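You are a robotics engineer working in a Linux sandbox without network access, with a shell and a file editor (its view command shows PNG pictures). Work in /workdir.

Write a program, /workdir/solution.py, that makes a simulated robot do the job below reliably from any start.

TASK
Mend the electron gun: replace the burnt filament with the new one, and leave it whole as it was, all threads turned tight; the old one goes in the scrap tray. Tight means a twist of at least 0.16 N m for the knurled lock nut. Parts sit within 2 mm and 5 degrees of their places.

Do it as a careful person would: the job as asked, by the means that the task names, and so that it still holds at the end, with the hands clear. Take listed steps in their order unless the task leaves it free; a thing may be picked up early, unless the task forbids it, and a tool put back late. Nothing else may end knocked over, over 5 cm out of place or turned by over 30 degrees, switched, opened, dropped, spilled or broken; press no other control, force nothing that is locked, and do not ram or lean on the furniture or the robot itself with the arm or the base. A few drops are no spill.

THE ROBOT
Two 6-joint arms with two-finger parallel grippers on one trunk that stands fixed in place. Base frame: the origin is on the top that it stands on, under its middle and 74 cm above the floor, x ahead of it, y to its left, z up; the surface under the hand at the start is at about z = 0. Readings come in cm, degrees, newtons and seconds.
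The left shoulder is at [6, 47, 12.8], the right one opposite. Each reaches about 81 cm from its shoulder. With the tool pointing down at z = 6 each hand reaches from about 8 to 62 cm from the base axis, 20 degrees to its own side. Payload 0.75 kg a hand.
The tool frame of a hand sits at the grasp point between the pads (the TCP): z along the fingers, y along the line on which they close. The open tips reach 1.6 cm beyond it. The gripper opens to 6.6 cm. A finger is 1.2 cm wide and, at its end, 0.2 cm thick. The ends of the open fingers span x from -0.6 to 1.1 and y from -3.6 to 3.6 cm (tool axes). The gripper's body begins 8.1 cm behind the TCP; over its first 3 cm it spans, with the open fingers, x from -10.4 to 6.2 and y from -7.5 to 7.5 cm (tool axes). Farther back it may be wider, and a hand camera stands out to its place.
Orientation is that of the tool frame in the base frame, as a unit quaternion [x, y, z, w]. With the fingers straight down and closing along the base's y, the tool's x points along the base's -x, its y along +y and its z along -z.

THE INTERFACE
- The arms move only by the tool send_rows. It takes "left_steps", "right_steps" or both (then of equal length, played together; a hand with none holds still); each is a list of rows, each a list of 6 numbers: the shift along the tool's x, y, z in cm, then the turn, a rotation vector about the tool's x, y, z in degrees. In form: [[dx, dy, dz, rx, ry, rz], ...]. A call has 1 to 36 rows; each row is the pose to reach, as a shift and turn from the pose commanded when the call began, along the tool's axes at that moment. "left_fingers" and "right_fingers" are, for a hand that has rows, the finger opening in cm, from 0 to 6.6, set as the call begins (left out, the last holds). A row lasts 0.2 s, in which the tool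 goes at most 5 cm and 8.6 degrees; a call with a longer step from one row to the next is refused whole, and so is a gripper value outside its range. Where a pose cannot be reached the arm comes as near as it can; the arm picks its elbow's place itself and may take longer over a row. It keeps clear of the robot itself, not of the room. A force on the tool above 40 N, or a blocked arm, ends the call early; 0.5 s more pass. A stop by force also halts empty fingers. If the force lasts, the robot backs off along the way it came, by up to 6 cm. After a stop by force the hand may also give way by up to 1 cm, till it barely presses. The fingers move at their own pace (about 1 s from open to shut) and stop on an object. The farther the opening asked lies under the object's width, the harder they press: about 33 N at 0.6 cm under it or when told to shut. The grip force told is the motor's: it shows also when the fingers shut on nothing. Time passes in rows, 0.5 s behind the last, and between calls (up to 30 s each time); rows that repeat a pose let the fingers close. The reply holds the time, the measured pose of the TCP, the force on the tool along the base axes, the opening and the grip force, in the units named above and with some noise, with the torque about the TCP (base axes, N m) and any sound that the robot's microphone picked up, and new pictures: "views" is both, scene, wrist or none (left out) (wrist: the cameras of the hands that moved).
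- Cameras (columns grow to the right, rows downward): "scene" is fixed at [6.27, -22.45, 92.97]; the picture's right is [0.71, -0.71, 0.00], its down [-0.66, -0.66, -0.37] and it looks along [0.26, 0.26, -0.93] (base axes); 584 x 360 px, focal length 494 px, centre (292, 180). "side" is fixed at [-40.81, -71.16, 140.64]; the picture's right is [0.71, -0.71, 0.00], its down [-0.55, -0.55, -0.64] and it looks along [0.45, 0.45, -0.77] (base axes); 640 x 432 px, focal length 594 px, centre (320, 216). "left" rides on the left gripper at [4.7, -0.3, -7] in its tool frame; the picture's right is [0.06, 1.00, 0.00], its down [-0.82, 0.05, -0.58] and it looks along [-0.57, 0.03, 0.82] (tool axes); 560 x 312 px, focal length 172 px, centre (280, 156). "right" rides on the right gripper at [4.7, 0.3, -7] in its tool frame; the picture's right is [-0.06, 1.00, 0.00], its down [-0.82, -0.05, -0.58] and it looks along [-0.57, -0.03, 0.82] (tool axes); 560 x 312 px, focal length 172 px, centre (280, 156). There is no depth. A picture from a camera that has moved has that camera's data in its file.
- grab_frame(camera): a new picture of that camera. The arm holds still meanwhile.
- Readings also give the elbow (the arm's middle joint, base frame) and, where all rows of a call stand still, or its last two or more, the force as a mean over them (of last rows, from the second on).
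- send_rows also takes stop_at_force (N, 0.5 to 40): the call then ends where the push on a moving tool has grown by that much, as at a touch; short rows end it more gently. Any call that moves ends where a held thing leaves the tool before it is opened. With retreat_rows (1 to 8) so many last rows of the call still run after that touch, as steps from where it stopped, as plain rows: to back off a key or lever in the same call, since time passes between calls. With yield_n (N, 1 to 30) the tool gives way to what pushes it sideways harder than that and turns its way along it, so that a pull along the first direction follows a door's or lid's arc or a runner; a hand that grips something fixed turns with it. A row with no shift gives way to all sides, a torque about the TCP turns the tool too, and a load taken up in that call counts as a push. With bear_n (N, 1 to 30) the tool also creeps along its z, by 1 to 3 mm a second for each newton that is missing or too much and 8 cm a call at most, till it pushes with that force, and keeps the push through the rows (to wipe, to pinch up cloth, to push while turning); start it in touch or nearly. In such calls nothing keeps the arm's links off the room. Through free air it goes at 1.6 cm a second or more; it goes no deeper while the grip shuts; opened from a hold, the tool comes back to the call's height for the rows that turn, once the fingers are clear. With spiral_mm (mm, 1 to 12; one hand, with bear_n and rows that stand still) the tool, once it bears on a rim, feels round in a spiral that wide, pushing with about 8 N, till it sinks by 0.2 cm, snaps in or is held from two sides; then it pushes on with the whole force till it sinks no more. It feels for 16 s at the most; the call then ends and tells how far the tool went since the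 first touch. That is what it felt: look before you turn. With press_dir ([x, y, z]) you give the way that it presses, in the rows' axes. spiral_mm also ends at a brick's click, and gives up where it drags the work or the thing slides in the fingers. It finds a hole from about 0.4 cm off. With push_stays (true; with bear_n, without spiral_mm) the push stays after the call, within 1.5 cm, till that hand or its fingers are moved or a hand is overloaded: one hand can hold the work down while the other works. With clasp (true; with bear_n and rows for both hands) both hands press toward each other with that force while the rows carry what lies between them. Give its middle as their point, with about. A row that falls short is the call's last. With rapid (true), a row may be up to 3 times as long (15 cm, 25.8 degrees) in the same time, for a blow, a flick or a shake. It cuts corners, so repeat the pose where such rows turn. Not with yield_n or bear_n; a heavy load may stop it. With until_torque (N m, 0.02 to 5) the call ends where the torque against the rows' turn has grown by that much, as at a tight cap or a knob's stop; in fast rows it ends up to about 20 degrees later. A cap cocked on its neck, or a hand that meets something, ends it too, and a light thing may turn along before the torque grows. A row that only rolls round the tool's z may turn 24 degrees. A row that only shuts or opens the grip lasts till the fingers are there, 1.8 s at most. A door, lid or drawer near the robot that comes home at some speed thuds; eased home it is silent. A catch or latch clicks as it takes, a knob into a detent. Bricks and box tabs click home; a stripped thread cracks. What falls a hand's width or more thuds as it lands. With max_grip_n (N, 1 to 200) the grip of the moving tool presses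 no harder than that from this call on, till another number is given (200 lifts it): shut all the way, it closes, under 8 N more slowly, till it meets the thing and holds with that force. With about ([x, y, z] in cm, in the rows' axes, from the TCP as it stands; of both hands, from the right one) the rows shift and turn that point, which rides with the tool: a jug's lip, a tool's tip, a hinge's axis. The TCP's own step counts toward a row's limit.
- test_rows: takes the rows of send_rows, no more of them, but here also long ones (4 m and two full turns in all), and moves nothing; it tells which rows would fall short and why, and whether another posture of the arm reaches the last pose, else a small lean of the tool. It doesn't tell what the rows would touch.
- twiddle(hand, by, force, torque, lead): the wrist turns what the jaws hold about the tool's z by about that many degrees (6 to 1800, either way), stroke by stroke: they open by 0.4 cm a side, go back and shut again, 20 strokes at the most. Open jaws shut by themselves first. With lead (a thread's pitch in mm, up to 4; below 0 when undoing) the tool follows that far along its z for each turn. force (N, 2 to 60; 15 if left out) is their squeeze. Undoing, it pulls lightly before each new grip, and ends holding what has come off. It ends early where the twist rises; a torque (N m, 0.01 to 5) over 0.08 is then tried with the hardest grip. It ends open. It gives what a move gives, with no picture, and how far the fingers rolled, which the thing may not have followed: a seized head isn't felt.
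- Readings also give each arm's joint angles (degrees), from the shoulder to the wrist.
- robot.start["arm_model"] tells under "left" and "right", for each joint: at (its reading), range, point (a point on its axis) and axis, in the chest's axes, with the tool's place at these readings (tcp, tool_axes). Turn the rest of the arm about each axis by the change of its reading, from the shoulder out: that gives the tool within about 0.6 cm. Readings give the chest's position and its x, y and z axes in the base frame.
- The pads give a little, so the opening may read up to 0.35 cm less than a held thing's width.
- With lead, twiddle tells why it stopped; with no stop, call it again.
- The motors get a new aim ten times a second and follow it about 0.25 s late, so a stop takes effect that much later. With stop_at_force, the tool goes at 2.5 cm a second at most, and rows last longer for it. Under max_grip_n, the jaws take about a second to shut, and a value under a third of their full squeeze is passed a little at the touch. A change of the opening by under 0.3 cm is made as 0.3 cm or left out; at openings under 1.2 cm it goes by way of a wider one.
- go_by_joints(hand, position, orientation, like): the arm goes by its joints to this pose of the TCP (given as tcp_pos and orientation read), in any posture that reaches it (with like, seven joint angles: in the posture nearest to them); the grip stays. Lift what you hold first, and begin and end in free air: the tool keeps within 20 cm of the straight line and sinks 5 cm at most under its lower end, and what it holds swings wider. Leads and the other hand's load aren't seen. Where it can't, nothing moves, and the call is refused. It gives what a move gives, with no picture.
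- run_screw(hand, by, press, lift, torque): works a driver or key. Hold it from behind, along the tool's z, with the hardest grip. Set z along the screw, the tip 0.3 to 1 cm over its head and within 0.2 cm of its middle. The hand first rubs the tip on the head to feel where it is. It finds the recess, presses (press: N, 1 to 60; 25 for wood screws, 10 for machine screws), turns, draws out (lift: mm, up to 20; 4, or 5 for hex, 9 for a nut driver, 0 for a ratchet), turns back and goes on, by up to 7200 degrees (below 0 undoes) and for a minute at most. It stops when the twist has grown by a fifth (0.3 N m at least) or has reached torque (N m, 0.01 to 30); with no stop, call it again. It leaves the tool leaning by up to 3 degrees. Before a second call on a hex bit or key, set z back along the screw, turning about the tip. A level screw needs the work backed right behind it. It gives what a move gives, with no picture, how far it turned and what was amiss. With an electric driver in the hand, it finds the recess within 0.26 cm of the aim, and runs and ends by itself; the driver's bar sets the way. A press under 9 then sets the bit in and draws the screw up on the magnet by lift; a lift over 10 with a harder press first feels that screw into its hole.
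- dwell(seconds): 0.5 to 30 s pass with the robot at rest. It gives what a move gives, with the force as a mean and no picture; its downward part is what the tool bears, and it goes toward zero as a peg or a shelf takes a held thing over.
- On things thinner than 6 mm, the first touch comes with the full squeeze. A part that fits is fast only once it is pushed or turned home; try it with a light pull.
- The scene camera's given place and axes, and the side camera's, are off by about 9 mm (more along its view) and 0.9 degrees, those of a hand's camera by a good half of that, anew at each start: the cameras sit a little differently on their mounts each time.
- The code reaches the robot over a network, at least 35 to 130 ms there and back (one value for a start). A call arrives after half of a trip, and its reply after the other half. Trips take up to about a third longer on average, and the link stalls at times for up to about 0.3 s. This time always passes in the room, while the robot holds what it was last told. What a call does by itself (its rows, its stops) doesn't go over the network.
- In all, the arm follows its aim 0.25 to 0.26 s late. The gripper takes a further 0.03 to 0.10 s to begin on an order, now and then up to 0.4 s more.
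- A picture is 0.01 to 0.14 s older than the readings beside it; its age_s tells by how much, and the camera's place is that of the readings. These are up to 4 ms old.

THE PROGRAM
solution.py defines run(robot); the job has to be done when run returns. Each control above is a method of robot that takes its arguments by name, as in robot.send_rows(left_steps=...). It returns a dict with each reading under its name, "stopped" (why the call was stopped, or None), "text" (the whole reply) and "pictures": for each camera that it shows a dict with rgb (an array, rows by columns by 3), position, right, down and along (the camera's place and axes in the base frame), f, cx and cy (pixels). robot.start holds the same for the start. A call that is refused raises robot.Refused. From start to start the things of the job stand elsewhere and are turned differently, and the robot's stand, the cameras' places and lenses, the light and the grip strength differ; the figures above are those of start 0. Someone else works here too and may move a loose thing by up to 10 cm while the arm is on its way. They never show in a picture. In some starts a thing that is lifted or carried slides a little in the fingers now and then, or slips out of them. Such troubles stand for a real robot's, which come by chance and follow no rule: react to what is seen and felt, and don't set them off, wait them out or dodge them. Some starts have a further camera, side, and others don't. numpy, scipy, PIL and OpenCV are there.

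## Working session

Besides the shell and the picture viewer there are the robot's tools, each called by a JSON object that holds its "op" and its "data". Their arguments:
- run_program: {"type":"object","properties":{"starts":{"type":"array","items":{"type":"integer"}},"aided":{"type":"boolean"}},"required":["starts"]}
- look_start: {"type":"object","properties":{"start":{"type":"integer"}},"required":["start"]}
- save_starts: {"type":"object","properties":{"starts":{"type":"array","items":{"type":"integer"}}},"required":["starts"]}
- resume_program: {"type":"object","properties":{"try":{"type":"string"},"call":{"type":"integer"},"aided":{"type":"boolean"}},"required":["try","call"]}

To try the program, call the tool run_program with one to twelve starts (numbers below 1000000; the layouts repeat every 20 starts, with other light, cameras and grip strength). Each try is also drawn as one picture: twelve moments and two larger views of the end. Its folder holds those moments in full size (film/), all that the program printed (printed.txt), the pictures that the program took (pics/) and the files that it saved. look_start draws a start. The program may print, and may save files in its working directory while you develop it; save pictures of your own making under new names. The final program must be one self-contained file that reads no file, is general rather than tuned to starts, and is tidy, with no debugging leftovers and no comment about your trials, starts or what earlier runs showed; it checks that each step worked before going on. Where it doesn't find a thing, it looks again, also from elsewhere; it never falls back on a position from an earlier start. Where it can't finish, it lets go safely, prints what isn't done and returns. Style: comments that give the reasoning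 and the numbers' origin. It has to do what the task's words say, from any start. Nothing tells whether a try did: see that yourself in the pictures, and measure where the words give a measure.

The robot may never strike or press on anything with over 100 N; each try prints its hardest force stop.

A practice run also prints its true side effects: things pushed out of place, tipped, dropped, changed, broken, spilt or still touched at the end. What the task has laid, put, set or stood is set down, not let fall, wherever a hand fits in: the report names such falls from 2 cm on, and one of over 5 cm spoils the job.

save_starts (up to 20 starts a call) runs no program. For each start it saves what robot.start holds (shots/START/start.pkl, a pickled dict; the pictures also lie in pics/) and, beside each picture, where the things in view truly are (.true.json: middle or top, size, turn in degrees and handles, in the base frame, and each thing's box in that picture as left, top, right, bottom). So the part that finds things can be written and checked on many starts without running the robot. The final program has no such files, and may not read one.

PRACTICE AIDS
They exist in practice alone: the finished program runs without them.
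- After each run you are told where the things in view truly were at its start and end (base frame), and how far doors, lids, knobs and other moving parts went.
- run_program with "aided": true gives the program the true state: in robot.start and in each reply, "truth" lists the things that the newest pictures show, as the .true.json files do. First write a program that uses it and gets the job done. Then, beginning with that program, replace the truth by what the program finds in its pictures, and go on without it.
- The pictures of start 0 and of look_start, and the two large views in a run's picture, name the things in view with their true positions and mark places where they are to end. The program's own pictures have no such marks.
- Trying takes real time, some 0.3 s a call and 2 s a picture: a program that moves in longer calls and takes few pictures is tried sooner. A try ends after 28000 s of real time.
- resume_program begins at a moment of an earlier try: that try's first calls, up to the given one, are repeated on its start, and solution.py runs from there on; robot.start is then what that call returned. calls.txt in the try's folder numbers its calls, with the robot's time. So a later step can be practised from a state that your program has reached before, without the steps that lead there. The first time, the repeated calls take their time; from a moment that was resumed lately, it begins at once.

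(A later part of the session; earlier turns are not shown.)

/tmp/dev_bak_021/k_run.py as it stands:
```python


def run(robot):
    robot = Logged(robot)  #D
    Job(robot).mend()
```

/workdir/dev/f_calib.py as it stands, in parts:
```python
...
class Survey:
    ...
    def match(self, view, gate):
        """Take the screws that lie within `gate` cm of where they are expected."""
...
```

```bash
cd /workdir && cat dev/h_job.py dev/k_run.py
```

```text
# ------------------------------------------------------------------ the job

THREAD = 0.4            # the nut's travel on its thread: four turns of 1 mm
SWING = 135             # the wrist turns this far either way; after 270 degrees a new grip centres the hand anew
CAPTURE = 0.07          # a bore finds what it goes over from this far off


def next_offset(caught):
    """Where to aim, relative to the sighted place, after a part has caught at these offsets."""
    spots = 0.025 * (np.indices((29, 29)).reshape(2, -1).T - 14)

    def near(offset, reach):
        return np.exp(-((spots - offset) ** 2).sum(1) / (2 * reach ** 2))

    odds = near(0, 0.1)         # the sighting errs by about 1 mm
    for offset in caught:
        odds = odds * (1 - 0.65 * near(offset, CAPTURE))
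    return max(spots, key=lambda spot: odds @ near(spot, CAPTURE))


class Job:
    def __init__(self, robot):
        self.robot = robot
        self.right, self.left = Arm(robot, "right"), Arm(robot, "left")
        self.room = self.survey = None
        self.places = {}        # where each part that is off the gun was last put or seen
        self.held = None        # (arm, part, its pose in the tool's frame)
        self.resting = set()
        self.drift = np.zeros(2)    # how far the dust cap has ended from where it was aimed

    # -------------------------------------------------------------- getting about

    def holds(self, arm):
        return self.held is not None and self.held[0] is arm

    def rest(self, arm):
        """Send an arm to its own side, out of the other's way and out of the scene camera's."""
        if arm not in self.resting:
            here = arm.pose[0]
            if here[2] < 16:
                arm.move(at(here, 17))
            arm.move([22, -38 * arm.sign, 25], upright(0))
            self.resting.add(arm)

    def use(self, arm):
        self.rest(self.left if arm is self.right else self.right)
        self.resting.discard(arm)

    def travel(self, arm, p, R, fingers=None):
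        """Go to a pose: over the gun if the way passes it, over the loose things (4 cm) if it is far."""
        self.use(arm)
        here = arm.pose[0]
        far = np.linalg.norm((p - here)[:2]) > 9
        passes_gun = self.room.from_gun(np.linspace(here, p, 30)).min() < 10
        hanging = TIP
        if self.holds(arm):
            hanging, fingers = self.held[1].grip + self.held[1].foot, None
        if far or passes_gun:
            level = (self.room.top if passes_gun else 4) + hanging + (1.7 if far else 1.0)
            if here[2] < level - 0.4:
                arm.move(at(here, level))
            if p[2] < level - 0.4:
                arm.move(at(p, level), R, fingers=fingers)
        arm.move(p, R, fingers=fingers)

    def arm_for(self, xy, liked=None):
        """The liked arm if the place is well within its reach, else the nearer one."""
        def distance(arm):
            return np.linalg.norm(xy[:2] - arm.points[1, :2])

        return liked if liked and distance(liked) < 55 else min((self.right, self.left), key=distance)

    def best_yaw(self, arm, p, opening, cost=lambda R: 0.0):
        """The turn of the upright hand at p that has most room, shows most and costs least."""
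        options = []
        for yaw in np.arange(-180, 180, 10):
            R = upright(yaw)
            q = arm.solve(p, R, arm.zero)
            if q is not None and abs(q[5]) < 160:
                hidden = self.room.hides(p[:2], p + R @ arm.mount[0])
                options.append((self.room.crowding(p, R, opening) + 3 * hidden + cost(R) + (yaw / 300) ** 2, yaw))
        if not options:
            raise Trouble(f"the {arm.side} arm cannot reach {np.round(p, 1)}")
        return min(options)[1]

    # -------------------------------------------------------------- calibration

    def find_gun(self):
        xy = find_dust_cap(self.scene())
        if xy is None and "side" in self.robot.start["pictures"]:
            xy = find_dust_cap(View(self.robot.grab_frame(camera="side")["pictures"]["side"]))
        for x, y in itertools.product((25, 15), (-8, 5)):
            if xy is None:
                self.use(self.right)
                self.right.move([x, y, 25], upright(0))
                xy = find_dust_cap(self.right.look())
        if xy is None:
            raise Trouble("the gun was not found")
        return xy

    def calibrate(self):
        """Find the gun, and learn from it where the hands and their cameras truly are."""
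        self.room = None
        self.survey = survey = Survey(self.find_gun())
        # Shifts from the gun's foot, and turns about z, y and x. The turns tell the camera's
        # mount from the joints; the first poses stay high, as the arm may still be 2 cm off.
        poses = [((-1, 0, 19), 0, 0, 0), ((-2, 0, 15), 0, 0, 0), ((0, 0, 13.5), 60, 0, 0),
                 ((0, 0, 13), 125, 0, 0), ((0, 0, 14), 30, 0, -15), ((0, 0, 13), -85, 0, 0),
                 ((-1, 0, 15), 0, 15, 0), ((-3, 0, 14), 0, -15, 0), ((-1, -9, 13), 0, 0, 0),
                 ((-3, -11, 8), 0, 0, 0), ((-3, -10, 15), 0, 0, 0), ((2, 0, 13), 0, 0, 0)]
        for arm in (self.left, self.right):
            self.use(arm)
            arm.offset, arm.mount_error, arm.base = np.zeros(6), np.zeros(6), np.zeros(3)
            seen = 0
            for shift, yaw, pitch, roll in poses:
                R = turn(UP * yaw * arm.sign) @ turn([0, pitch, 0]) @ turn([roll * arm.sign, 0, 0]) @ DOWN
                p = at(survey.xy, 0) + np.multiply(shift, [1, arm.sign, 1])
                if arm.solve(p, R) is None:
                    continue
                arm.move(p, R, fingers=OPEN)
                view = arm.look()
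                if survey.match(view, 0.7) if seen >= 3 else survey.recognise(view):
                    seen += 1
                    if seen <= 4:
                        survey.fit()
            if seen < 6 or np.median(survey.fit()) > 0.6:
                raise Trouble(f"the {arm.side} hand's pictures do not fit the gun's plate")
            for view in [sight[0] for sight in survey.sights if sight[0].arm is arm]:
                survey.match_cap(view)
            survey.fit()
        # A light touch on the dust cap tells the height of the fingertips. It may shift the cap,
        # so it comes after all the pictures. The pictures tell that height to 4 mm.
        touch = at(survey.xy, CAP_TOP + TIP)
        for arm in (self.right, self.left):
            self.use(arm)
            arm.move(touch + UP * 3, upright(0), fingers=2.0)
            for _ in range(3):
                arm.approach(touch, upright(0), above=1.3, tries=1)
                borne = arm.lower(touch[2] - 0.8)
                note('touch', arm.pose[0] - touch, borne, trail(arm, touch[2]))  #D
                if borne and arm.pose[0][2] < touch[2] + 0.5:
                    survey.touches.append((arm, arm.q.copy()))
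                    break
            arm.move(touch + UP * 3, fingers=OPEN)
        survey.fit()
        misses = survey.fit()  #D
        for arm in (self.right, self.left):  #D
            note('calib', arm.side, len(survey.sights), len(survey.caps), np.median(misses), misses.max(), survey.xy, survey.cap, survey.yaw, arm.offset, arm.mount_error, arm.base)  #D
        self.room = Room(self.scene(), survey.xy)

    # -------------------------------------------------------------- looking

    def scene(self):
        for arm in (self.right, self.left):
            self.rest(arm)
        tag('scene')  #D
        view = View(self.robot.grab_frame(camera="scene")["pictures"]["scene"])
        if self.room:
            view.place -= self.room.scene_error
        return view

    def look(self, arm):
        view = arm.look()
        solids = [(GUN_RADIUS, PLATE_TOP, NUT.seat - 0.2), (2.1, PLATE_TOP, POST_TOP - 0.05)]
        if GRID_CAP in self.room.stack:
            solids.append((GRID_CAP.radius - 0.15, GRID_CAP.seat, GRID_CAP.seat + GRID_CAP.face - 0.1))
        view.blocks.append((Fit(at(self.room.gun, 0)), solids))
        return view

    def on_gun(self, part, arm):
        """Look at the gun's top; the part's pose if it lies there, straight or not."""
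        views, above = [], self.room.top + TIP + 1.0
        poses = [(-0.5, above, 0), (4.0, above, 0)]
        if part.foot:
            # The white disc shows against the white post only from low down, where it stands out over its rim.
            poses.insert(0, (-7.5, POST_TOP, 60 * arm.sign))
        for ahead, z, yaw in poses:
            R = upright(yaw)
            p = at(self.room.gun, z) - ahead * R[:, 0]
            if ahead < 0 or arm.solve(p + UP, R) is not None:
                self.travel(arm, p, R, OPEN)
                tag('gun ' + part.name)  #D
                views.append(self.look(arm))
        fit = locate(part, views, self.room.gun, np.array([0, 0.6]) + part.seat - part.foot, 0.6)
        note('on gun?', part.name, fit.p - at(self.room.gun, part.seat), fit.tilt, fit.yaw, fit.support, has_colour(part, views, fit), locate.log)  #D
        if fit.support < 0.4 or not has_colour(part, views, fit):
            return None
        self.room.stack[part] = fit.place(part.points)[:, 2].max()
        self.places.pop(part, None)
        return fit

    def examine(self, arm, part, xy):
        """Look closely at a place; the part's pose and the pictures if it lies there."""
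        R = upright(self.best_yaw(arm, at(xy, 6.5), OPEN))
        views = []
        for ahead, aside in ((3, -4), (3, 4), (-0.5, 0)):
            p = at(xy, 6.5) + R @ [-ahead, aside, 0]
            if self.room.from_gun(xy) < 15:
                p[2] = self.room.top + TIP + 1.0
            if arm.solve(p, R) is not None and (aside == 0 or self.room.crowding(p, R, OPEN) < 1):
                self.travel(arm, p, R, OPEN)
                tag('examine ' + part.name)  #D
                views.append(self.look(arm))
        if not views:
            return None
        # The part may lie off the place; the patch of its colour tells by how much.
        near = [spot for view in views[::-1] for spot in self.room.sightings(view, part)
                if 1 < np.linalg.norm(spot - xy) < 4]
        fit = best(locate(part, views, spot, [0, PLATE_TOP], 1.5) for spot in [xy] + near[:1])
        note('examined', part.name, xy, fit.p, fit.tilt, fit.yaw, fit.support, has_colour(part, views, fit), locate.log)  #D
        return (fit, views) if fit.support > 0.5 and has_colour(part, views, fit) else None

    def vantages(self):
        """Pictures of the whole bench: from the scene camera, then from both hands."""
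        yield self.scene()
        for x, y, yaw in ((-6, -7, 0), (5, -14, 60), (-6, 8, 0), (5, 14, -60), (4, -2, 120), (-4, 3, -120)):
            p = at(self.room.gun + [x, y], 20)
            arm = self.arm_for(p)
            self.travel(arm, p, upright(yaw), OPEN)
            tag('vantage')  #D
            yield self.look(arm)

    def candidates(self, part):
        if part in self.places:
            yield self.places.pop(part)
        for view in self.vantages():
            yield from [xy for xy in self.room.sightings(view, part)
                        if all(np.linalg.norm(xy - other) > 2.5 for other in self.places.values())][:3]

    def find(self, part, liked):
        """Search the bench for a part; gives the arm that is to take it, its pose and its pictures."""
        tried = []
        for xy in self.candidates(part):
            arm = self.arm_for(xy, liked)
            if any(np.linalg.norm(xy - other) < 1.2 for other in tried) or arm.solve(at(xy, 6.5), DOWN, arm.zero) is None:
                continue
            tried.append(xy)
            found = self.examine(arm, part, xy)
            if found:
                self.places[part] = found[0].p[:2]
                self.room.stack.pop(part, None)
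                return (arm, *found)
        self.room.stack.setdefault(part, self.room.top)     # the gun is to be looked at again, too
        raise Trouble(f"the {part.name} was not found")

    # -------------------------------------------------------------- taking

    def grasp(self, arm, part, fit, yaw):
        """Shut the fingers on a part, after a last look that it is still there."""
        R, opening = upright(yaw), part.width + 1.4
        bite = part.face + TIP - part.grip      # how far the fingertips pass the part's face
        self.travel(arm, part.grip_point(fit) + UP * (bite + part.height - part.face + 0.8), R, opening)
        tag('pre ' + part.name)  #D
        view = self.look(arm)
        before = fit.p  #D
        fit = best(part.fit([view], fit, [0.5, 0.5, 0.02, 0.5, 0.5, 5 * part.foot, 0.3], guess=guess)
                   for guess in (fit, part.slide(view, fit, 0.7)))
        note('pre', part.name, fit.p - before, fit.yaw, fit.support, 'yaw', yaw)  #D
        if fit.support < 0.4:
            raise Trouble(f"the {part.name} is no longer where it was")
        goal = part.grip_point(fit)
        arm.approach(goal + UP * bite, R, within=0.05, tries=3)
        for _ in range(3):
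            if arm.pose[0][2] > goal[2] + 0.15:
                arm.shift(UP * (goal[2] - arm.pose[0][2]))
        miss = arm.pose[0] - goal  #D
        if arm.pose[0][2] > goal[2] + 0.4 or not arm.shut(part.width):
            note('missed', miss, arm.width)  #D
            raise Trouble(f"the fingers missed the {part.name}")
        tag('shut ' + part.name)  #D
        view = self.look(arm)
        # The pads have centred the part between them; its height is still known.
        aside = (fit.place(UP * part.face / 2) - view.tcp) @ view.tool[:, 1]
        start = Fit(fit.p - aside * view.tool[:, 1], fit.R, fit.swell)
        fit = part.fit([view], start, [0.2, 0.1, 0.02, 0.5, 1.0, 5 * part.foot, 0.3], view.tool)
        self.held = arm, part, fit.within(view.tcp, view.tool)
        note('gripped', part.name, 'miss', miss, 'w', arm.width, 'in hand', self.held[2].p, angles(self.held[2].R @ DOWN), fit.swell, fit.support)  #D

    def lift(self, arm, z):
        """Straight up to a height, slowly enough not to drag along what the part sat on."""
        p, R = arm.pose
        if z > p[2]:
            arm.move(at(p, z), R, step=0.5)

    def check_hold(self, view):
        """Measure anew how the part lies in the fingers, as it may have slid."""
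        arm, part, hold = self.held
        before = hold.carried(view.tcp, view.tool)
        fit = part.fit([view], before, [0.2, 0.1, 0.02, 0.3, 0.7, 5 * part.foot, 0.3], view.tool)
        if fit.support < 0.75 * hold.support or np.linalg.norm(fit.p - before.p) > 0.06:
            note('SLID?', (fit.p - before.p) @ view.tool, fit.support, hold.support)  #D
            guesses = [part.slide(view, before.moved(np.r_[0, 0, z, 0, tilt, 0, 0], view.tool), 0.6)
                       for z in (0, 0.4) for tilt in (0, -10, 10)]
            fit = best(part.fit([view], before, [0.4, 0.1, 0.4, 1, 8, 8 * part.foot, 0.12], view.tool, guess)
                       for guess in guesses)
        view.blocks.append((fit, [(part.radius + 0.35, -0.1, part.height)]))
        hold = fit.within(view.tcp, view.tool)
        note('hold', hold.p, angles(hold.R @ DOWN), hold.swell, hold.support)  #D
        self.held = arm, part, hold
        return hold

    def take_off(self, arm, part, fit):
        """Lift a part off the gun."""
        if fit.tilt < 8 and abs(fit.p[2] - part.seat) < 0.3:
            fit = Fit(at(fit.p, part.seat), turn(UP * fit.yaw))
        # The nut is taken with the wrist wound up for a whole stroke.
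        self.grasp(arm, part, fit, heading(arm.pose[1]) - SWING - arm.wound if part is NUT else 0)
        if part is NUT:
            self.unscrew()
        del self.room.stack[part]
        self.lift(arm, max(self.room.top + part.foot, fit.p[2]) + part.grip + 1.0)

    def fetch(self, part, liked):
        """Find a part on the bench and lift it."""
        arm, fit, views = self.find(part, liked)
        middle, opening = fit.place(UP * part.face / 2), part.width + 1.4
        prints = np.array([(x, side * (opening / 2 + y), 0) for x in (-0.7, 0, 0.7) for y in (0, 0.6) for side in (-1, 1)])

        def cost(R):
            # A fallen filament is taken along the line that it fell about, leaning to the camera.
            lean = fit.R[:, 2] @ R
            return 6 * clutter(views, middle + prints @ R.T) + 40 * lean[1] ** 2 - lean[0]

        self.grasp(arm, part, fit, self.best_yaw(arm, part.grip_point(fit), opening, cost))
        del self.places[part]
        self.lift(arm, arm.pose[0][2] + 3.5)

    def obtain(self, part, liked):
        """Get a part into a hand, from the gun or from wherever it lies."""
        if self.held is None and part in self.room.stack:
            arm = liked or self.right
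            fit = self.on_gun(part, arm)
            if fit is not None:
                self.take_off(arm, part, fit)
        if self.held is None:
            self.fetch(part, liked)

    # -------------------------------------------------------------- setting down

    def release(self):
        arm, part, _ = self.held
        arm.relax()
        arm.fingers(arm.width + 1.1)
        self.held = None
        self.lift(arm, arm.pose[0][2] - part.grip + part.height + TIP + 1.0)

    def set_down(self, xy, floor, R):
        arm, part, hold = self.held
        R = turn(np.degrees(np.cross(R @ hold.R[:, 2], UP))) @ R    # the part is to stand upright
        p = at(xy, floor + part.foot) - R @ hold.p
        self.travel(arm, p + UP * 3, R)
        arm.approach(p, R, above=1.0, tries=1)
        for _ in range(2):
            borne = arm.lower(p[2] - 0.8)
            note('set', part.name, borne, arm.pose[0] - p, trail(arm, p[2]))  #D
            if arm.pose[0][2] < p[2] + 0.6:
                break
        else:
            raise Trouble(f"something is in the way of the {part.name}")
        self.places[part] = (arm.pose[0] + R @ hold.p)[:2]
        self.release()

    def park(self):
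        """Stand the held part on free mat beside the gun."""
        arm, part, _ = self.held
        gun, R = self.room.gun, upright(0)
        spots = [gun + [x, -y * arm.sign] for x in np.arange(-12, 9, 1.5) for y in np.arange(13, 32, 1.5)]
        spots = [xy for xy in spots if self.room.crowding(at(xy, part.grip), R, OPEN) == 0
                 and all(np.linalg.norm(xy - other) > 7.4 for other in self.places.values())]
        spots.sort(key=lambda xy: np.linalg.norm(xy - gun - [-1, -10 * arm.sign]))
        around = np.vstack([circle(int(6 * r)) * r * [0.8, 1, 1] for r in np.arange(0.5, 5, 0.6)]) + UP
        while spots:
            xy = spots[0]
            self.travel(arm, at(xy + [3, 7 * arm.sign], 14), R)
            tag('park ' + part.name)  #D
            view = self.look(arm)
            self.check_hold(view)
            points = at(xy - [0.5, 0], 0) + around
            note('park', xy, view.shows(points).mean(), clutter([view], points))  #D
            if clutter([view], points) < 0.015:
                return self.set_down(xy, 0, R)
            spots = [other for other in spots if np.linalg.norm(other - xy) > 4]
        raise Trouble(f"there is no free place for the {part.name}")

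    def put_on(self, under):
        """Lower the held part into its place; `under` is what it goes onto."""
        arm, part, hold = self.held
        gun, seat = self.room.gun, part.seat + (THREAD if part is NUT else 0)
        clear = self.room.top + part.foot + 1.2
        target = Fit(at(gun, POST_TOP if under is POST else under.seat), turn(UP * (self.survey.yaw + 90)))

        def sight(yaw):
            # The tool's pose that holds the part upright and turned to yaw, 4 cm past its place.
            R = turn(UP * yaw) @ hold.R.T
            return at(gun, clear) - R @ hold.p - 4 * unit(R[:, 0] * [1, 1, 0]), R

        def strain(yaw):
            p, R = sight(yaw)
            q = arm.solve(p, R)
            if q is None or abs(q[5]) > 166:
                return np.inf
            return abs(wrap(heading(R) - 25 * arm.sign)) / 90 + max(0, 50 - q[2]) / 10

        # A filament's pins fit either way round; the other parts fit at any turn.
        yaw = min(target.yaw, target.yaw + 180, key=strain) if part.foot else -heading(hold.R.T)
        caught = []
        for _ in range(9):
            # One picture shows both the part and its place, so the camera's own error drops out.
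            self.travel(arm, *sight(yaw))
            tag('sight ' + part.name)  #D
            view = self.look(arm)
            hold = self.check_hold(view)
            seen = getattr(under, "plain", under).fit([view], target, [0.15, 0.15, 0.02, 0, 0, 1.0, 0.3])
            note('target', seen.p - at(gun, target.p[2]), seen.yaw, seen.support)  #D
            xy = gun - self.drift if part is DUST_CAP else seen.p[:2] if seen.support > 0.55 else gun
            R, offset = sight(yaw)[1], next_offset(caught)
            p = at(xy + offset, seat) - R @ hold.p
            self.travel(arm, p + UP * (clear - seat), R)
            miss = arm.approach(p + UP * (part.mouth - seat), R, above=max(0.3, self.room.top - 0.4 - part.mouth) + 0.5)
            borne = arm.lower(p[2] - 0.3)
            note('lowered', part.name, 'off', offset, 'miss', miss[:2], arm.tries, borne, arm.pose[0] - p, 'yaw %.0f' % heading(R))  #D
            note('      ', trail(arm, p[2]))  #D
            if arm.pose[0][2] - p[2] < 0.25:
                self.room.stack[part] = seat + part.height
                return
            caught.append(offset + miss[:2])
            self.lift(arm, p[2] + clear - seat)
        self.park()     # taking it anew also measures it anew
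        raise Trouble(f"the {part.name} does not go into its place")

    # -------------------------------------------------------------- the nut

    def regrip(self, arm, wound):
        """Take the nut anew with the wrist wound that far. The other joints keep their aims."""
        arm.fingers(OPEN)
        low = NUT.seat + THREAD / 2 + NUT.grip - arm.pose[0][2]
        if abs(low) > 0.3:
            arm.shift(UP * 0.7 * low)
        arm.roll(wound - arm.wound, 20)
        if not arm.shut(NUT.width):
            raise Dropped("the fingers lost the lock nut")
        note('regrip', arm.pose[0] - at(self.room.gun, 0), arm.width, arm.force)  #D

    def unscrew(self):
        """Turn the held nut to the left till a light pull lifts it."""
        arm = self.held[0]
        arm.relax()
        for stroke in range(10):
            arm.roll(SWING - arm.wound, 7 if stroke == 0 else 12)
            p = arm.pose[0]  #D
            free = arm.tug()
            note('unscrew', stroke, p - at(self.room.gun, 0), arm.log)  #D
            if free:
                return
            self.regrip(arm, -SWING)
        raise Trouble("the lock nut does not come off")

    def tighten(self):
        """Run the held nut down, and turn it tight.

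        The wrist's friction shows in the torque, so the twist is what it has beyond that of the
        free run. The twist is over 0.2 N m in the last ten degrees, where the wrist creeps; then
        the nut stops hard. The turn ends at 0.38 N m, well before the fingers slip.
        """
        arm = self.held[0]
        friction, turned, creep, loaded = [0.14], 0.0, 0, 0
        arm.relax()
        trace = []  #D
        while turned < 3600 * THREAD * 1.7:
            if arm.wound < (-SWING - 25 if creep else -SWING + 5):
                self.regrip(arm, SWING)
                tag('tighten'); self.look(arm); note('  turned', turned); T(self, NUT)  #D
            before = arm.wound
            if creep:
                arm.roll(-0.7, 1)
            elif arm.roll(-min(105, SWING + arm.wound), 3, until_torque=0.18):
                friction.append(arm.torque[2])
            else:
                note('  stop', arm.reply['stopped'][:90])  #D
                creep = 20
            turned += before - arm.wound
            twist = arm.torque[2] - np.median(friction)
            trace.append('%.0f/%.2f' % (turned, twist))  #D
            loaded += twist > 0.18
            creep = max(creep - 1, 4 * (twist > 0.18))
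            if twist > 0.38 or loaded > 50:
                note('tight', np.median(friction), *trace)  #D
                return
        note('not tight', np.median(friction), *trace)  #D
        raise Trouble("the lock nut does not get tight")

    # -------------------------------------------------------------- the steps

    def remove(self, part):
        self.obtain(part, self.right)
        self.park()

    def discard(self):
        """Set the burnt filament down in the scrap tray."""
        xy = next((xy for xy in map(find_tray, self.vantages()) if xy is not None), None)
        if xy is None:
            raise Trouble("the scrap tray was not found")
        self.obtain(OLD, self.arm_for(xy))
        arm = self.held[0]
        for _ in range(5):
            R = upright(self.best_yaw(arm, at(xy, TRAY_FLOOR + PIN + OLD.grip), 4))
            self.travel(arm, at(xy, 15) - R[:, 0] * 1.5, R)
            tag('tray')  #D
            view = self.look(arm)
            before, xy = xy, find_tray(view)
            note('tray', before, xy)  #D
            if xy is None:
                break
            if self.held is None:
                if np.linalg.norm(xy - self.places[OLD]) < 3:
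                    return
                raise Trouble("the burnt filament is not in the scrap tray")
            if np.linalg.norm(xy - before) < 2:
                self.check_hold(view)
                self.set_down(xy, TRAY_FLOOR, R)
        raise Trouble("the scrap tray is no longer where it was")

    def mount(self, part, under):
        """Put a part on the gun, and see that it sits right."""
        self.obtain(part, None if part is NEW else self.right)
        arm = self.held[0]
        self.put_on(under)
        if part is NUT:
            self.tighten()
        self.release()
        fit = self.on_gun(part, arm)
        T(self, part)  #D
        if fit is None or fit.tilt > 5 or abs(fit.p[2] - part.seat) > 0.25:
            raise Trouble(f"the {part.name} does not sit right")
        # The nut centres what is under it, but the dust cap has 3 mm of play. The look errs by 0.6 mm.
        if part is DUST_CAP and self.room.from_gun(fit.p) > 0.13:
            self.drift += 0.6 * np.clip(fit.p[:2] - self.room.gun, -0.2, 0.2)
            raise Trouble("the dust cap sits off the middle")

    def recover(self, trouble):
        """After a failed step: let go of what is lost or fast, and get the hands clear."""
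        if self.held:
            arm, part, _ = self.held
            over_gun = self.room.from_gun(arm.pose[0]) < 5
            if isinstance(trouble, Dropped):
                self.held, self.places[part] = None, arm.pose[0][:2]
                if over_gun:
                    self.room.stack.setdefault(part, self.room.top + part.height + part.foot)
            elif over_gun and part is NUT and not arm.tug():
                self.room.stack.setdefault(part, NUT.seat + THREAD + NUT.height)
                self.release()
        for arm in (self.right, self.left):
            if arm not in self.resting:
                if not self.holds(arm):
                    arm.fingers(max(arm.width + 1.1, 4.0))
                self.lift(arm, 14)

    def persist(self, step, *arguments):
        """Try a step up to six times. Each try begins with a look, so it copes with moved things."""
        failure = None
        for _ in range(6):
            try:
                if failure:
                    self.recover(failure)
                return step(*arguments)
            except Trouble as trouble:
                print(f"Hitch: {trouble}.")
                note('HITCH', trouble)  #D
                failure = trouble
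        raise failure

    def withdraw(self, trouble):
        """Stand what is held on the mat, and take the hands away."""
        for step in (lambda: self.recover(trouble), lambda: self.held and self.park(),
                     lambda: self.rest(self.right), lambda: self.rest(self.left)):
            try:
                step()
            except Trouble as more:
                print(f"Hitch: {more}.")


def run(robot):
    robot = Logged(robot)  #D
    job = Job(robot)
    # The gun comes apart from the top down, and goes together in the reverse order.
    steps = [("measure the gun's place", job.calibrate)]
    steps += [(f"take off the {part.name}", job.remove, part) for part in (DUST_CAP, NUT, GRID_CAP, COLLAR)]
    steps += [("put the burnt filament in the scrap tray", job.discard)]
    steps += [(f"fit the {part.name}", job.mount, part, under) for part, under in (
        (NEW, POST), (COLLAR, NEW), (GRID_CAP, COLLAR), (NUT, GRID_CAP), (DUST_CAP, GRID_CAP))]
    for count, (_, step, *arguments) in enumerate(steps):
        try:
            note('==', steps[count][0])  #D
            job.persist(step, *arguments)
        except Trouble as trouble:
            job.withdraw(trouble)
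            print(f"Stopped, as {trouble}. Not done: {'; '.join(name for name, *_ in steps[count:])}.")
            return
    job.withdraw(None)
    job.scene()  #D
    print("The gun is mended.")
```

```bash
cd /workdir && ls runs | tail -15; ls runs/026_start10; for s in 2 6 9 5 10 11 12 13 14 16; do echo "-- $s"; grep -h '^tight\|unscrew 5\|unscrew 4\|unscrew 6' runs/026_start$s/notes.txt | cut -c1-700; done; cat dev/y_dbg.py /tmp/xt.py
```

```text
023_start1
024_start1
025_start1
026_start0
026_start10
026_start11
026_start12
026_start13
026_start14
026_start16
026_start2
026_start5
026_start6
026_start8
026_start9
calls.txt
film
film.png
log.pkl
notes.txt
pics
printed.txt
snap.pkl
solution.py
state.pkl
-- 2
164: unscrew 4 [0.13 0.03 8.46] 0.01
170: unscrew 5 [0.13 0.03 8.43] 0.35
-- 6
170: unscrew 4 [0.32 0.04 8.65] 0.01
176: unscrew 5 [0.14 0.02 8.70] 0.71
-- 9
167: unscrew 4 [-0.05 0.04 8.36] 0.01
173: unscrew 5 [-0.03 0.06 8.40] 0.36
-- 5
169: unscrew 4 [0.24 -0.04 8.63] 0.00
176: unscrew 5 [0.23 -0.01 8.61] 0.13
182: unscrew 6 [0.19 -0.04 8.65] 0.50
-- 10
221: unscrew 4 [-0.01 0.17 8.59] 0.01
227: unscrew 5 [-0.10 0.15 8.64] 0.74
-- 11
165: unscrew 4 [0.15 0.04 8.38] 0.01
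172: unscrew 5 [-0.01 0.00 8.42] 0.29
178: unscrew 6 [0.12 0.03 8.48] 0.35
-- 12
174: unscrew 4 [-0.06 -0.03 8.41] 0.05
180: unscrew 5 [0.00 -0.02 8.49] 0.43
-- 13
162: unscrew 4 [0.25 -0.05 8.51] -0.01
168: unscrew 5 [0.37 0.02 8.53] 0.46
-- 14
171: unscrew 4 [0.21 0.10 8.52] 0.00
177: unscrew 5 [0.28 0.14 8.52] 0.40
-- 16
165: unscrew 4 [0.00 -0.01 8.30] 0.01
171: unscrew 5 [-0.02 -0.02 8.37] 0.61

ROBOT=[None]; _old_init=Job.__init__
def _init(s,robot): ROBOT[0]=robot; ROBOT.append(s); _old_init(s,robot)
Job.__init__=_init
def _f(a):
    if isinstance(a,(float,np.floating)): return '%.2f'%a
    if isinstance(a,np.ndarray): return '['+' '.join('%.2f'%v for v in a.ravel())+']'
    return str(a)
_NF=open('notes.txt','w')
def note(*a):
    print('%d:'%ROBOT[0].n,*map(_f,a),file=_NF,flush=True)
    if a[0]=='calib':
        j=ROBOT[1]; pickle.dump(dict(xy=j.survey.xy,yaw=j.survey.yaw,arms={A.side:(A.offset,A.mount_error,A.base) for A in(j.left,j.right)}),open('state.pkl','wb'))
def trail(arm,z): return ' '.join('%.2f/%.2f/%.1f'%(a-z,b,c) for a,b,c in arm.log)
def tag(t): ROBOT[0].tag=t
def T(job,part):
    out=['%s %s y%s t%s;'%(t['name'].split()[-1],t['centre'],t.get('yaw'),t.get('tilt')) for t in ROBOT[0].truth.values() if t['name'].split()[-1] in('cap','nut','collar','spacer','filament') and abs(t['centre'][2])>4]
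    if out: note('  T',*out)

def _snap():
    if len(ROBOT)<2 or not hasattr(ROBOT[1],'resting'): return None
    j=ROBOT[1]; d={k:v for k,v in j.__dict__.items() if k not in('robot','survey')}
    import io; b=io.BytesIO(); P=pickle.Pickler(b)
    def pid(o):
        if isinstance(o,Part): return ('part',o.name)
        if isinstance(o,Logged): return ('robot',)
        if isinstance(o,(Arm,Room,Fit)): return None
    names={id(v):k for k,v in globals().items() if isinstance(v,Shape)}
    def enc(o):
        if id(o) in names: return ('$g',names[id(o)])
        if isinstance(o,Arm): return ('$a',o.side)
        if isinstance(o,Fit): return ('$f',o.__dict__)
        if isinstance(o,Room): return ('$r',{k:(v.astype('f2') if k=='to_paper' else enc(v)) for k,v in o.__dict__.items()})
        if isinstance(o,dict): return ('$d',[(enc(k),enc(v)) for k,v in o.items()])
        if isinstance(o,(list,set,tuple)): return ('$'+type(o).__name__,[enc(v) for v in o])
        return ('$',o)
    return dict(job=enc(d),arms={A.side:{k:v for k,v in A.__dict__.items() if k not in('robot','reply')} for A in(j.left,j.right)},sv=j.survey and (j.survey.xy,j.survey.yaw))
Logged.snap=staticmethod(_snap)
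def resume(robot,run,n):
    snaps=load_log(f'/workdir/runs/{run}/snap.pkl'); st=[s for k,s in snaps if k==n][0]
    now=robot.start; robot.start=pickle.load(open(f'/workdir/runs/{run}/log.pkl','rb'))[2]
    j=Job(robot); robot.n=n
    for A in (j.left,j.right): A.__dict__.update(st['arms'][A.side])
    def dec(o):
        t,v=o
        if t=='$g': return globals()[v]
        if t=='$a': return getattr(j,v)
        if t=='$f': f=Fit.__new__(Fit); f.__dict__.update(v); return f
        if t=='$r': r=Room.__new__(Room); r.__dict__.update({k:(x.astype(float) if k=='to_paper' else dec(x)) for k,x in v.items()}); return r
        if t=='$d': return {dec(k):dec(x) for k,x in v}
        if t=='$': return v
        return dict(list=list,set=set,tuple=tuple)[t[1:]](dec(x) for x in v)
    j.__dict__.update(dec(st['job'])); j.survey=Survey(st['sv'][0]); j.survey.yaw=st['sv'][1]
    return j
def tools(robot,j,arm):
    def nut():
        r=robot.grab_frame(camera=arm.side); return [(t['centre'][2],t['yaw'],t.get('tilt')) for t in r['truth'] if t['name']=='knurled lock nut'][0]
    def regrip(w):
        arm.fingers(OPEN)
        low = NUT.seat + THREAD / 2 + NUT.grip - arm.pose[0][2]
        if abs(low) > 0.3: arm.shift(UP * 0.7 * low)
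        arm.roll(w - arm.wound, 20); arm.shut(NUT.width)
    def spin(total,step=12,**o):
        done=0; s=np.sign(total)
        while abs(total)-done>2:
            if s*arm.wound>SWING-5: regrip(-s*SWING)
            b=arm.wound; ok=arm.roll(s*min(abs(total)-done,SWING-s*b,step*35),step,**o); done+=abs(arm.wound-b)
            if not ok: return done,True
        return done,False
    def down(more=180):
        arm.relax(); t0=nut(); a=spin(-1380)[0]; b,stop=spin(-more,3,until_torque=0.18)
        note('DOWN',t0,a+b,stop,nut()); T(j,NUT)
    return nut,regrip,spin,down
```

```bash
cd /workdir && for s in 2 6 9 5 10 11 12 13 14 16; do echo "-- $s"; grep -h ' tight ' runs/026_start$s/notes.txt | cut -c1-520; done; grep -A60 'fit the lock nut' runs/026_start11/notes.txt | cut -c1-330 | head -48
```

```text
-- 2
561: tight 0.15 60/0.02 165/-0.07 269/0.01 330/0.00 434/-0.02 539/-0.05 599/0.02 703/0.00 808/0.00 868/0.06 973/0.03 1078/-0.03 1137/0.01 1241/0.00 1346/-0.01 1406/0.04 1449/-0.39 1449/-0.19 1449/0.09 1449/0.49
-- 6
587: tight 0.11 64/-0.01 168/0.00 273/-0.01 333/-0.02 438/0.01 543/-0.04 603/-0.06 707/0.02 812/-0.02 872/0.04 976/0.04 1081/-0.01 1141/-0.04 1245/-0.01 1350/-0.01 1410/0.04 1458/-0.23 1458/0.03 1459/0.00 1459/0.36 1459/0.67
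-- 9
1074: tight 0.13 63/-0.01 168/0.00 273/0.01 333/-0.01 437/-0.02 542/0.01 602/-0.05 707/0.01 811/0.04 872/-0.02 976/-0.01 1082/0.02 1142/-0.01 1247/0.01 1351/0.01 1412/-0.01 1444/-0.51 1444/-0.18 1444/0.12 1444/0.29 1444/0.83
-- 5
657: tight 0.14 65/0.01 169/0.00 274/0.00 334/0.05 438/0.00 544/0.00 604/0.03 708/0.04 813/0.01 874/0.00 978/-0.01 1083/0.01 1144/0.00 1248/-0.03 1353/-0.01 1414/0.03 1518/-0.03 1623/-0.02 1683/0.00 1693/-0.57 1693/0.15 1693/0.19 1694/0.17 1695/0.29 1695/0.32 1696/0.21 1697/0.29 1697/0.20 1698/0.32 1699/0.19 1699/0.32 1700/0.28 1701/0.32 1702/0.22 1702/0.28 1703/0.28 1704/0.34 1704/0.16 1705/0.25 1706/0.35 1706/0.28 1707/0.26 1708/0.35 1708/0.19 1709/0.24 1710/0.18 1710/0.29 1711/0.27 1712/0.29 1712/0.30 1713/0.22 
-- 10
764: tight 0.14 64/0.00 168/0.03 273/-0.03 333/-0.01 438/-0.02 543/-0.02 604/0.01 708/0.00 813/-0.05 873/0.00 978/0.05 1083/-0.03 1143/0.03 1247/0.01 1353/-0.07 1413/0.03 1517/0.01 1622/-0.08 1682/0.01 1696/-0.36 1696/-0.15 1696/0.18 1697/0.17 1697/0.12 1698/0.29 1699/0.16 1699/0.33 1700/0.27 1701/0.27 1701/0.33 1702/0.34 1703/0.18 1704/0.41
-- 11
619: tight 0.15 62/0.01 166/0.00 271/0.04 331/0.00 436/0.04 541/-0.02 601/-0.02 705/0.03 810/0.01 871/-0.02 975/-0.04 1080/-0.01 1140/-0.01 1244/0.00 1350/0.00 1410/0.00 1514/0.01 1619/0.06 1680/0.04 1695/-0.70 1694/-0.15 1694/0.08 1695/0.13 1696/0.26 1696/0.20 1697/0.24 1698/0.25 1698/0.26 1699/0.26 1700/0.31 1701/0.30 1701/0.30 1702/0.26 1703/0.28 1703/0.27 1704/0.30 1705/0.36 1705/0.31 1706/0.36 1707/0.23 1707/0.27 1708/0.29 1709/0.31 1710/0.29 1710/0.26 1711/0.29 1712/0.27 1712/0.32 1713/0.31 1714/0.33 1714/0.3
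-- 12
659: tight 0.14 59/0.00 164/0.03 269/-0.03 329/0.01 433/0.00 538/-0.07 599/0.02 703/-0.03 808/-0.04 868/-0.01 973/-0.03 1078/-0.03 1138/0.04 1242/0.01 1348/-0.03 1408/0.00 1512/0.01 1617/-0.03 1677/0.02 1694/-0.49 1693/-0.01 1694/0.15 1694/0.18 1695/0.26 1695/0.29 1696/0.23 1697/0.14 1697/0.20 1698/0.21 1699/0.26 1699/0.26 1700/0.21 1701/0.26 1702/0.27 1702/0.26 1703/0.21 1704/0.26 1704/0.28 1705/0.32 1706/0.26 1707/0.22 1707/0.20 1708/0.24 1709/0.23 1709/0.23 1710/0.24 1711/0.23 1711/0.28 1712/0.22 1713/0.27 1714/
-- 13
704: tight 0.13 64/-0.01 169/-0.04 274/0.02 334/-0.04 439/-0.02 544/0.03 604/0.00 708/-0.01 813/-0.05 873/0.01 978/0.01 1083/-0.02 1143/-0.05 1247/-0.02 1352/0.05 1413/0.00 1517/0.00 1622/0.06 1682/0.01 1699/-0.64 1699/-0.14 1699/0.02 1699/0.33 1700/0.26 1701/0.21 1701/0.31 1702/0.35 1703/0.22 1704/0.30 1704/0.30 1705/0.29 1706/0.30 1706/0.32 1707/0.34 1708/0.33 1708/0.32 1709/0.32 1710/0.28 1710/0.33 1711/0.28 1712/0.33 1713/0.19 1713/0.34 1714/0.35 1715/0.28 1715/0.38 1716/0.28 1717/0.27 1718/0.26 1718/0.29 1719/
-- 14
633: tight 0.17 66/0.02 170/-0.03 275/0.02 336/0.00 440/-0.03 545/0.02 605/-0.03 710/0.03 814/0.01 875/-0.02 980/0.00 1084/0.04 1145/-0.04 1249/0.01 1354/0.04 1415/0.00 1519/0.01 1624/0.01 1683/-0.46 1683/-0.03 1683/0.15 1684/0.22 1684/0.20 1685/0.26 1686/0.31 1686/0.26 1687/0.26 1688/0.27 1689/0.28 1689/0.25 1690/0.28 1691/0.28 1691/0.32 1692/0.27 1693/0.30 1693/0.25 1694/0.28 1695/0.33 1695/0.29 1696/0.30 1697/0.27 1697/0.25 1698/0.27 1699/0.23 1699/0.24 1700/0.22 1701/0.24 1701/0.32 1702/0.26 1703/0.24 1704/0.28
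-- 16
621: tight 0.15 62/-0.01 167/0.01 272/0.02 332/0.00 436/0.01 542/0.03 601/-0.01 706/-0.01 811/0.00 871/0.01 976/0.01 1081/0.01 1141/0.05 1246/-0.03 1350/0.01 1411/-0.03 1515/0.02 1620/0.00 1680/-0.02 1699/-0.74 1698/-0.27 1698/0.08 1698/0.18 1699/0.29 1700/0.25 1700/0.26 1701/0.30 1702/0.25 1703/0.28 1703/0.24 1704/0.28 1705/0.28 1705/0.30 1706/0.29 1707/0.33 1707/0.28 1708/0.24 1709/0.27 1709/0.31 1710/0.28 1711/0.25 1711/0.31 1712/0.38 1713/0.27 1714/0.30 1714/0.27 1715/0.24 1716/0.29 1717/0.26 1717/0.29 1718/0.3
478: == fit the lock nut
486: examined lock nut [29.03 -14.75] [28.97 -14.72 0.01] 0.00 0.11 0.91 True [(0, np.float64(0.91)), (0, np.float64(0.91)), (0, np.float64(0.23)), (0, np.float64(0.18)), (0, np.float64(0.92))]
488: pre lock nut [0.01 -0.01 -0.01] 0.11 0.94 yaw 0
493: gripped lock nut miss [0.03 0.09 0.09] w 5.23 in hand [-0.07 0.07 1.95] [0.12 -0.75 -0.27] -0.10 0.95
498: hold [-0.07 0.07 1.95] [0.10 -0.78 -0.27] -0.18 0.90
498: target [0.05 0.00 0.01] 89.76 0.95
527: lowered lock nut off [0.00 0.00] miss [-0.02 -0.01] 1 True [-0.08 0.05 -0.06] yaw 0
527:        3.09/0.11/0.7 2.95/0.13/-0.8 2.87/0.19/1.7 2.78/0.26/1.2 2.25/-0.12/-0.9 2.24/0.02/1.1 2.12/0.05/0.7 2.04/0.12/0.4 1.99/0.22/0.8 1.65/0.02/-2.6 1.64/0.17/0.0 1.54/0.22/1.4 1.46/0.29/1.5 1.16/0.14/0.1 1.08/0.21/0.0 0.71/-0.01/-1.6 0.70/0.13/1.3 0.56/0.14/1.4 0.33/0.06/-0.9 0.29/0.17/0.2 0.13/0.16/-1.5 0.04/0.22/-0.5 -
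532: regrip [-0.09 -0.07 8.71] 5.19 [-0.40 -0.92 -0.42]
533:   turned 61.80
533:   T filament [23.0, -0.5, 7.9] y90.0 t0; collar [23.0, -0.5, 8.0] y-89.0 t0; spacer [23.0, -0.5, 8.7] y-89.0 t0; cap [23.0, -0.5, 8.5] y-82.0 t0; nut [23.0, -0.5, 7.7] y101.0 t0;
539: regrip [-0.15 -0.09 8.75] 5.19 [0.39 1.09 -0.36]
540:   turned 331.30
540:   T filament [23.0, -0.5, 7.9] y90.0 t0; collar [23.0, -0.5, 8.0] y-89.0 t0; spacer [23.0, -0.5, 8.7] y-89.0 t0; cap [23.0, -0.5, 8.5] y-82.0 t0; nut [23.0, -0.5, 7.6] y-168.0 t0;
546: regrip [-0.03 -0.06 8.87] 5.19 [-1.66 -5.33 -0.28]
547:   turned 601.00
547:   T filament [23.0, -0.5, 7.9] y90.0 t0; collar [23.0, -0.5, 8.0] y-89.0 t0; spacer [23.0, -0.5, 8.7] y-89.0 t0; cap [23.0, -0.5, 8.5] y-82.0 t0; nut [23.0, -0.5, 7.5] y-78.0 t0;
554: regrip [0.01 -0.00 8.73] 5.19 [2.04 5.79 0.89]
555:   turned 870.60
555:   T filament [23.0, -0.5, 7.9] y90.0 t0; collar [23.0, -0.5, 8.0] y-89.0 t0; spacer [23.0, -0.5, 8.7] y-89.0 t0; cap [23.0, -0.5, 8.5] y-82.0 t0; nut [23.0, -0.5, 7.5] y13.0 t0;
561: regrip [-0.04 -0.05 8.75] 5.19 [-0.72 -2.08 0.00]
562:   turned 1140.10
562:   T filament [23.0, -0.5, 7.9] y90.0 t0; collar [23.0, -0.5, 8.0] y-89.0 t0; spacer [23.0, -0.5, 8.7] y-89.0 t0; cap [23.0, -0.5, 8.5] y-82.0 t0; nut [23.0, -0.5, 7.4] y103.0 t0;
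568: regrip [-0.06 -0.06 8.74] 5.19 [-0.75 -1.68 -0.19]
569:   turned 1409.50
569:   T filament [23.0, -0.5, 7.9] y90.0 t0; collar [23.0, -0.5, 8.0] y-89.0 t0; spacer [23.0, -0.5, 8.7] y-89.0 t0; cap [23.0, -0.5, 8.5] y-82.0 t0; nut [23.0, -0.5, 7.3] y-167.0 t0;
575: regrip [-0.12 -0.08 8.64] 5.19 [-2.02 -5.80 -0.90]
576:   turned 1679.50
576:   T filament [23.0, -0.5, 7.9] y90.0 t0; collar [23.0, -0.5, 8.0] y-89.0 t0; spacer [23.0, -0.5, 8.7] y-89.0 t0; cap [23.0, -0.5, 8.5] y-82.0 t0; nut [23.0, -0.5, 7.2] y-77.0 t0;
577:   stop stopped in row 7 (right hand): the torque grew by the amount asked; the commanded pose is 
619: tight 0.15 62/0.01 166/0.00 271/0.04 331/0.00 436/0.04 541/-0.02 601/-0.02 705/0.03 810/0.01 871/-0.02 975/-0.04 1080/-0.01 1140/-0.01 1244/0.00 1350/0.00 1410/0.00 1514/0.01 1619/0.06 1680/0.04 1695/-0.70 1694/-0.15 1694/0.08 1695/0.13 1696/0.26 1696/0.20 1697/0.24 1698/0.25 1698/0.26 1699/0.26 1700/0.31 1701/0.30 1701/0.3
627: on gun? lock nut [-0.01 0.02 -0.08] 0.00 -0.09 0.72 True [(0, np.float64(0.72)), (0, np.float64(0.72)), (0, np.float64(0.55)), (0, np.float64(0.41)), (2, np.float64(0.76))]
627:   T filament [23.0, -0.5, 7.9] y85.0 t0; collar [23.0, -0.5, 8.0] y-100.0 t0; spacer [23.0, -0.5, 8.7] y-108.0 t0; cap [23.0, -0.5, 8.5] y-108.0 t0; nut [23.0, -0.5, 7.2] y-120.0 t0;
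627: == fit the dust cap
635: examined dust cap [21.76 -13.31] [21.73 -13.29 0.12] 0.00 0.10 0.77 True [(0, np.float64(0.77)), (0, np.float64(0.77)), (0, np.float64(0.77)), (0, np.float64(0.76)), (2, np.float64(0.82))]
637: pre dust cap [-0.02 0.01 0.01] 0.10 0.91 yaw 0
642: gripped dust cap miss [-0.01 0.05 0.09] w 4.60 in hand [-0.11 0.08 1.94] [0.05 -0.45 -0.13] -0.87 0.90
647: hold [-0.11 0.09 1.95] [-0.00 -0.33 -0.13] -0.97 0.88
647: target [-0.02 -0.02 -0.01] 89.76 0.84
667: lowered dust cap off [0.00 0.00] miss [0.03 0.01] 2 True [-0.06 0.01 0.05] yaw 0
667:        1.84/-0.04/2.2 1.60/-0.12/1.2 1.57/-0.00/2.8 1.23/-0.19/0.7 1.05/-0.22/0.2 0.99/-0.13/1.3 0.66/-0.31/-1.0 0.54/-0.29/-0.7 0.52/-0.16/2.4 0.42/-0.11/2.8 0.25/-0.12/2.0 0.06/-0.17/0.4 0.06/-0.02/1.9 0.06/0.13/6.3 0.05/0.28/4.6 0.05/0.43/6.1
674: on gun? dust cap [-0.06 -0.02 -0.07] 0.00 -0.05 0.93 True [(0, np.float64(0.93)), (0, np.float64(0.92)), (0, np.float64(0.92)), (0, np.float64(0.15)), (0, np.float64(0.93))]
674:   T filament [23.0, -0.5, 7.9] y85.0 t0; collar [23.0, -0.5, 8.0] y-100.0 t0; spacer [23.0, -0.5, 8.7] y-108.0 t0; cap [23.0, -0.5, 8.5] y-108.0 t0; cap [22.9, -0.5, 9.2] y-90.0 t0; nut [23.0, -0.5, 7.2] y-120.0 t0;
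```

```bash
cd /workdir && for r in runs/026_start{2,6,9,5,10,11,12,13,14,16} runs/022_start{0,1,3,4,7}; do python3 - $r <<'E'
import sys,re
L=open(sys.argv[1]+'/notes.txt').read().split('\n')
out=[]
for i,l in enumerate(L):
    if 'turned' in l and ' T ' in L[i+1]:
        m=re.search(r'nut \[.*?, .*?, (.*?)\] y(\S+)',L[i+1]); 
        if m: out.append((float(l.split()[-1]),float(m[1]),float(m[2])))
    if re.match(r'\d+: tight',l):
        tr=[tuple(map(float,x.split('/'))) for x in l.split()[3:]]
        stop=[a for a,b in tr if b<-0.15]; end=tr[-1][0]
if out:
    a,z,y=out[0]; a2,z2,y2=out[-1]
    w=lambda v:(v+180)%360-180
    print(sys.argv[1],'engage yaw %.0f z %.1f'%(w(y+a),z),'stop',stop[:1],'yaw at stop %.0f'%w(y2+a2-(stop or [end])[0]),'end %.0f'%w(y2+a2-end))
E
done; grep -h "DOWN" runs/02[345]_start1/notes.txt | cut -c1-200; grep -h "gripped lock\|pre lock" runs/026_start{2,11}/notes.txt | cut -c1-150
```

```text
runs/026_start2 engage yaw -131 z 7.7 stop [1449.0] yaw at stop -147 end -147
runs/026_start6 engage yaw -117 z 7.7 stop [1458.0] yaw at stop -127 end -128
runs/026_start9 engage yaw -107 z 7.7 stop [1444.0] yaw at stop -110 end -110
runs/026_start5 engage yaw 164 z 7.7 stop [1693.0] yaw at stop -92 end -118
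runs/026_start10 engage yaw -107 z 7.7 stop [1696.0] yaw at stop -3 end -11
runs/026_start11 engage yaw 163 z 7.7 stop [1695.0] yaw at stop -92 end -120
runs/026_start12 engage yaw -105 z 7.7 stop [1694.0] yaw at stop -1 end -28
runs/026_start13 engage yaw -108 z 7.7 stop [1699.0] yaw at stop -6 end -28
runs/026_start14 engage yaw -128 z 7.7 stop [1683.0] yaw at stop -21 end -49
runs/026_start16 engage yaw -107 z 7.7 stop [1699.0] yaw at stop -6 end -35
runs/022_start1 engage yaw 161 z 7.7 stop [1705.0] yaw at stop -99 end -120
runs/022_start3 engage yaw -136 z 7.7 stop [1694.0] yaw at stop -31 end -62
runs/022_start4 engage yaw -127 z 7.7 stop [1433.0] yaw at stop -128 end -128
runs/022_start7 engage yaw 62 z 7.7 stop [1448.0] yaw at stop 66 end 61
247: DOWN (7.7, 156.0, 0) 1452.50 True (7.3, 147.0, 0)
421: DOWN (7.7, 166.0, 0) 1440.30 True (7.3, 160.0, 0)
617: DOWN (7.7, 157.0, 0) 1432.90 True (7.3, 167.0, 0)
817: DOWN (7.8, 164.0, 0) 1559.20 False (7.3, 40.0, 0)
1053: DOWN (7.7, -106.0, 0) 1439.70 True (7.3, -112.0, 0)
130: pre lock nut [0.01 0.00 -0.01] -0.08 0.72 yaw -64.89
135: gripped lock nut miss [0.02 0.07 0.04] w 5.27 in hand [-0.14 0.05 1.81] [0.18 -0.50 -64.71] -0.43 0.80
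474: pre lock nut [-0.01 -0.00 0.00] 0.15 0.93 yaw 0
480: gripped lock nut miss [0.00 -0.08 0.08] w 5.26 in hand [-0.01 0.07 1.92] [0.19 -0.20 -0.54] -0.25 0.93
131: pre lock nut [-0.03 -0.02 -0.01] -0.02 0.62 yaw -66.03
136: gripped lock nut miss [0.03 0.07 0.02] w 5.26 in hand [-0.26 0.05 1.87] [0.55 -0.61 -65.93] -0.23 0.70
488: pre lock nut [0.01 -0.01 -0.01] 0.11 0.94 yaw 0
493: gripped lock nut miss [0.03 0.09 0.09] w 5.23 in hand [-0.07 0.07 1.95] [0.12 -0.75 -0.27] -0.10 0.95
```

```bash
cd /workdir && for r in 023 024 025; do echo "=== $r"; grep -n "DOWN\|  T \|EXP\|==" runs/${r}_start1/notes.txt | cut -c1-260 | head -30; awk '/^def tools/{f=1} f' runs/${r}_start1/solution.py | tail -n +19 | head -50; done
```

```text
=== 023
=== 024
6:247: DOWN (7.7, 156.0, 0) 1452.50 True (7.3, 147.0, 0)
7:247:   T cap [23.0, -0.5, 8.5] y-87.0 t0; nut [23.0, -0.5, 7.3] y147.0 t0;
38:421: DOWN (7.7, 166.0, 0) 1440.30 True (7.3, 160.0, 0)
39:421:   T collar [23.0, -0.6, 8.0] y-88.0 t0; spacer [23.0, -0.6, 8.7] y-88.0 t0; nut [23.0, -0.5, 7.3] y160.0 t0; filament [23.0, -0.5, 7.9] y-90.0 t0;
    return nut,regrip,spin,down
def run(robot):
    robot=Logged(robot); j=resume(robot,'022_start1',184); arm=j.right; nut,regrip,spin,down=tools(robot,j,arm)
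    j.room.stack.pop(NUT,None); j.lift(arm,13)
    j.put_on(GRID_CAP); down()
    j.unscrew(); j.lift(arm,13); j.room.stack.pop(NUT); j.park()
    j.remove(GRID_CAP)
    j.obtain(NUT,arm); j.put_on(POST); down(560)
    j.release()
=== 025
16:617: DOWN (7.7, 157.0, 0) 1432.90 True (7.3, 167.0, 0)
17:617:   T filament [23.0, -0.5, 7.9] y-90.0 t0; collar [23.0, -0.6, 8.0] y-87.0 t0; spacer [22.9, -0.7, 8.7] y-87.0 t0; nut [23.0, -0.5, 7.3] y167.0 t0;
43:732:   T filament [23.0, -0.5, 7.9] y-90.0 t0; collar [23.0, -0.5, 8.0] y-87.0 t0; spacer [23.0, -0.5, 8.7] y-88.0 t0; cap [23.0, -0.5, 8.5] y-87.0 t0;
51:817: DOWN (7.8, 164.0, 0) 1559.20 False (7.3, 40.0, 0)
52:817:   T filament [23.0, -0.5, 7.9] y-90.0 t0; collar [23.0, -0.6, 8.0] y-87.0 t0; spacer [23.0, -0.6, 8.7] y-87.0 t0; cap [23.0, -0.6, 8.5] y-86.0 t0; nut [23.0, -0.5, 7.3] y40.0 t0;
90:1053: DOWN (7.7, -106.0, 0) 1439.70 True (7.3, -112.0, 0)
91:1053:   T filament [23.0, -0.5, 7.9] y-90.0 t0; nut [23.0, -0.5, 7.3] y-112.0 t0;
    return nut,regrip,spin,down
def run(robot):
    robot=Logged(robot); j=resume(robot,'022_start1',502); arm=j.right; nut,regrip,spin,down=tools(robot,j,arm)
    def cycle(under):
        j.obtain(NUT,arm); j.put_on(under); down()
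        j.unscrew(); j.lift(arm,13); j.room.stack.pop(NUT); j.park()
    j.remove(GRID_CAP); cycle(POST)
    j.mount(GRID_CAP,COLLAR); cycle(GRID_CAP)
    j.remove(GRID_CAP); j.remove(COLLAR); cycle(POST)
```

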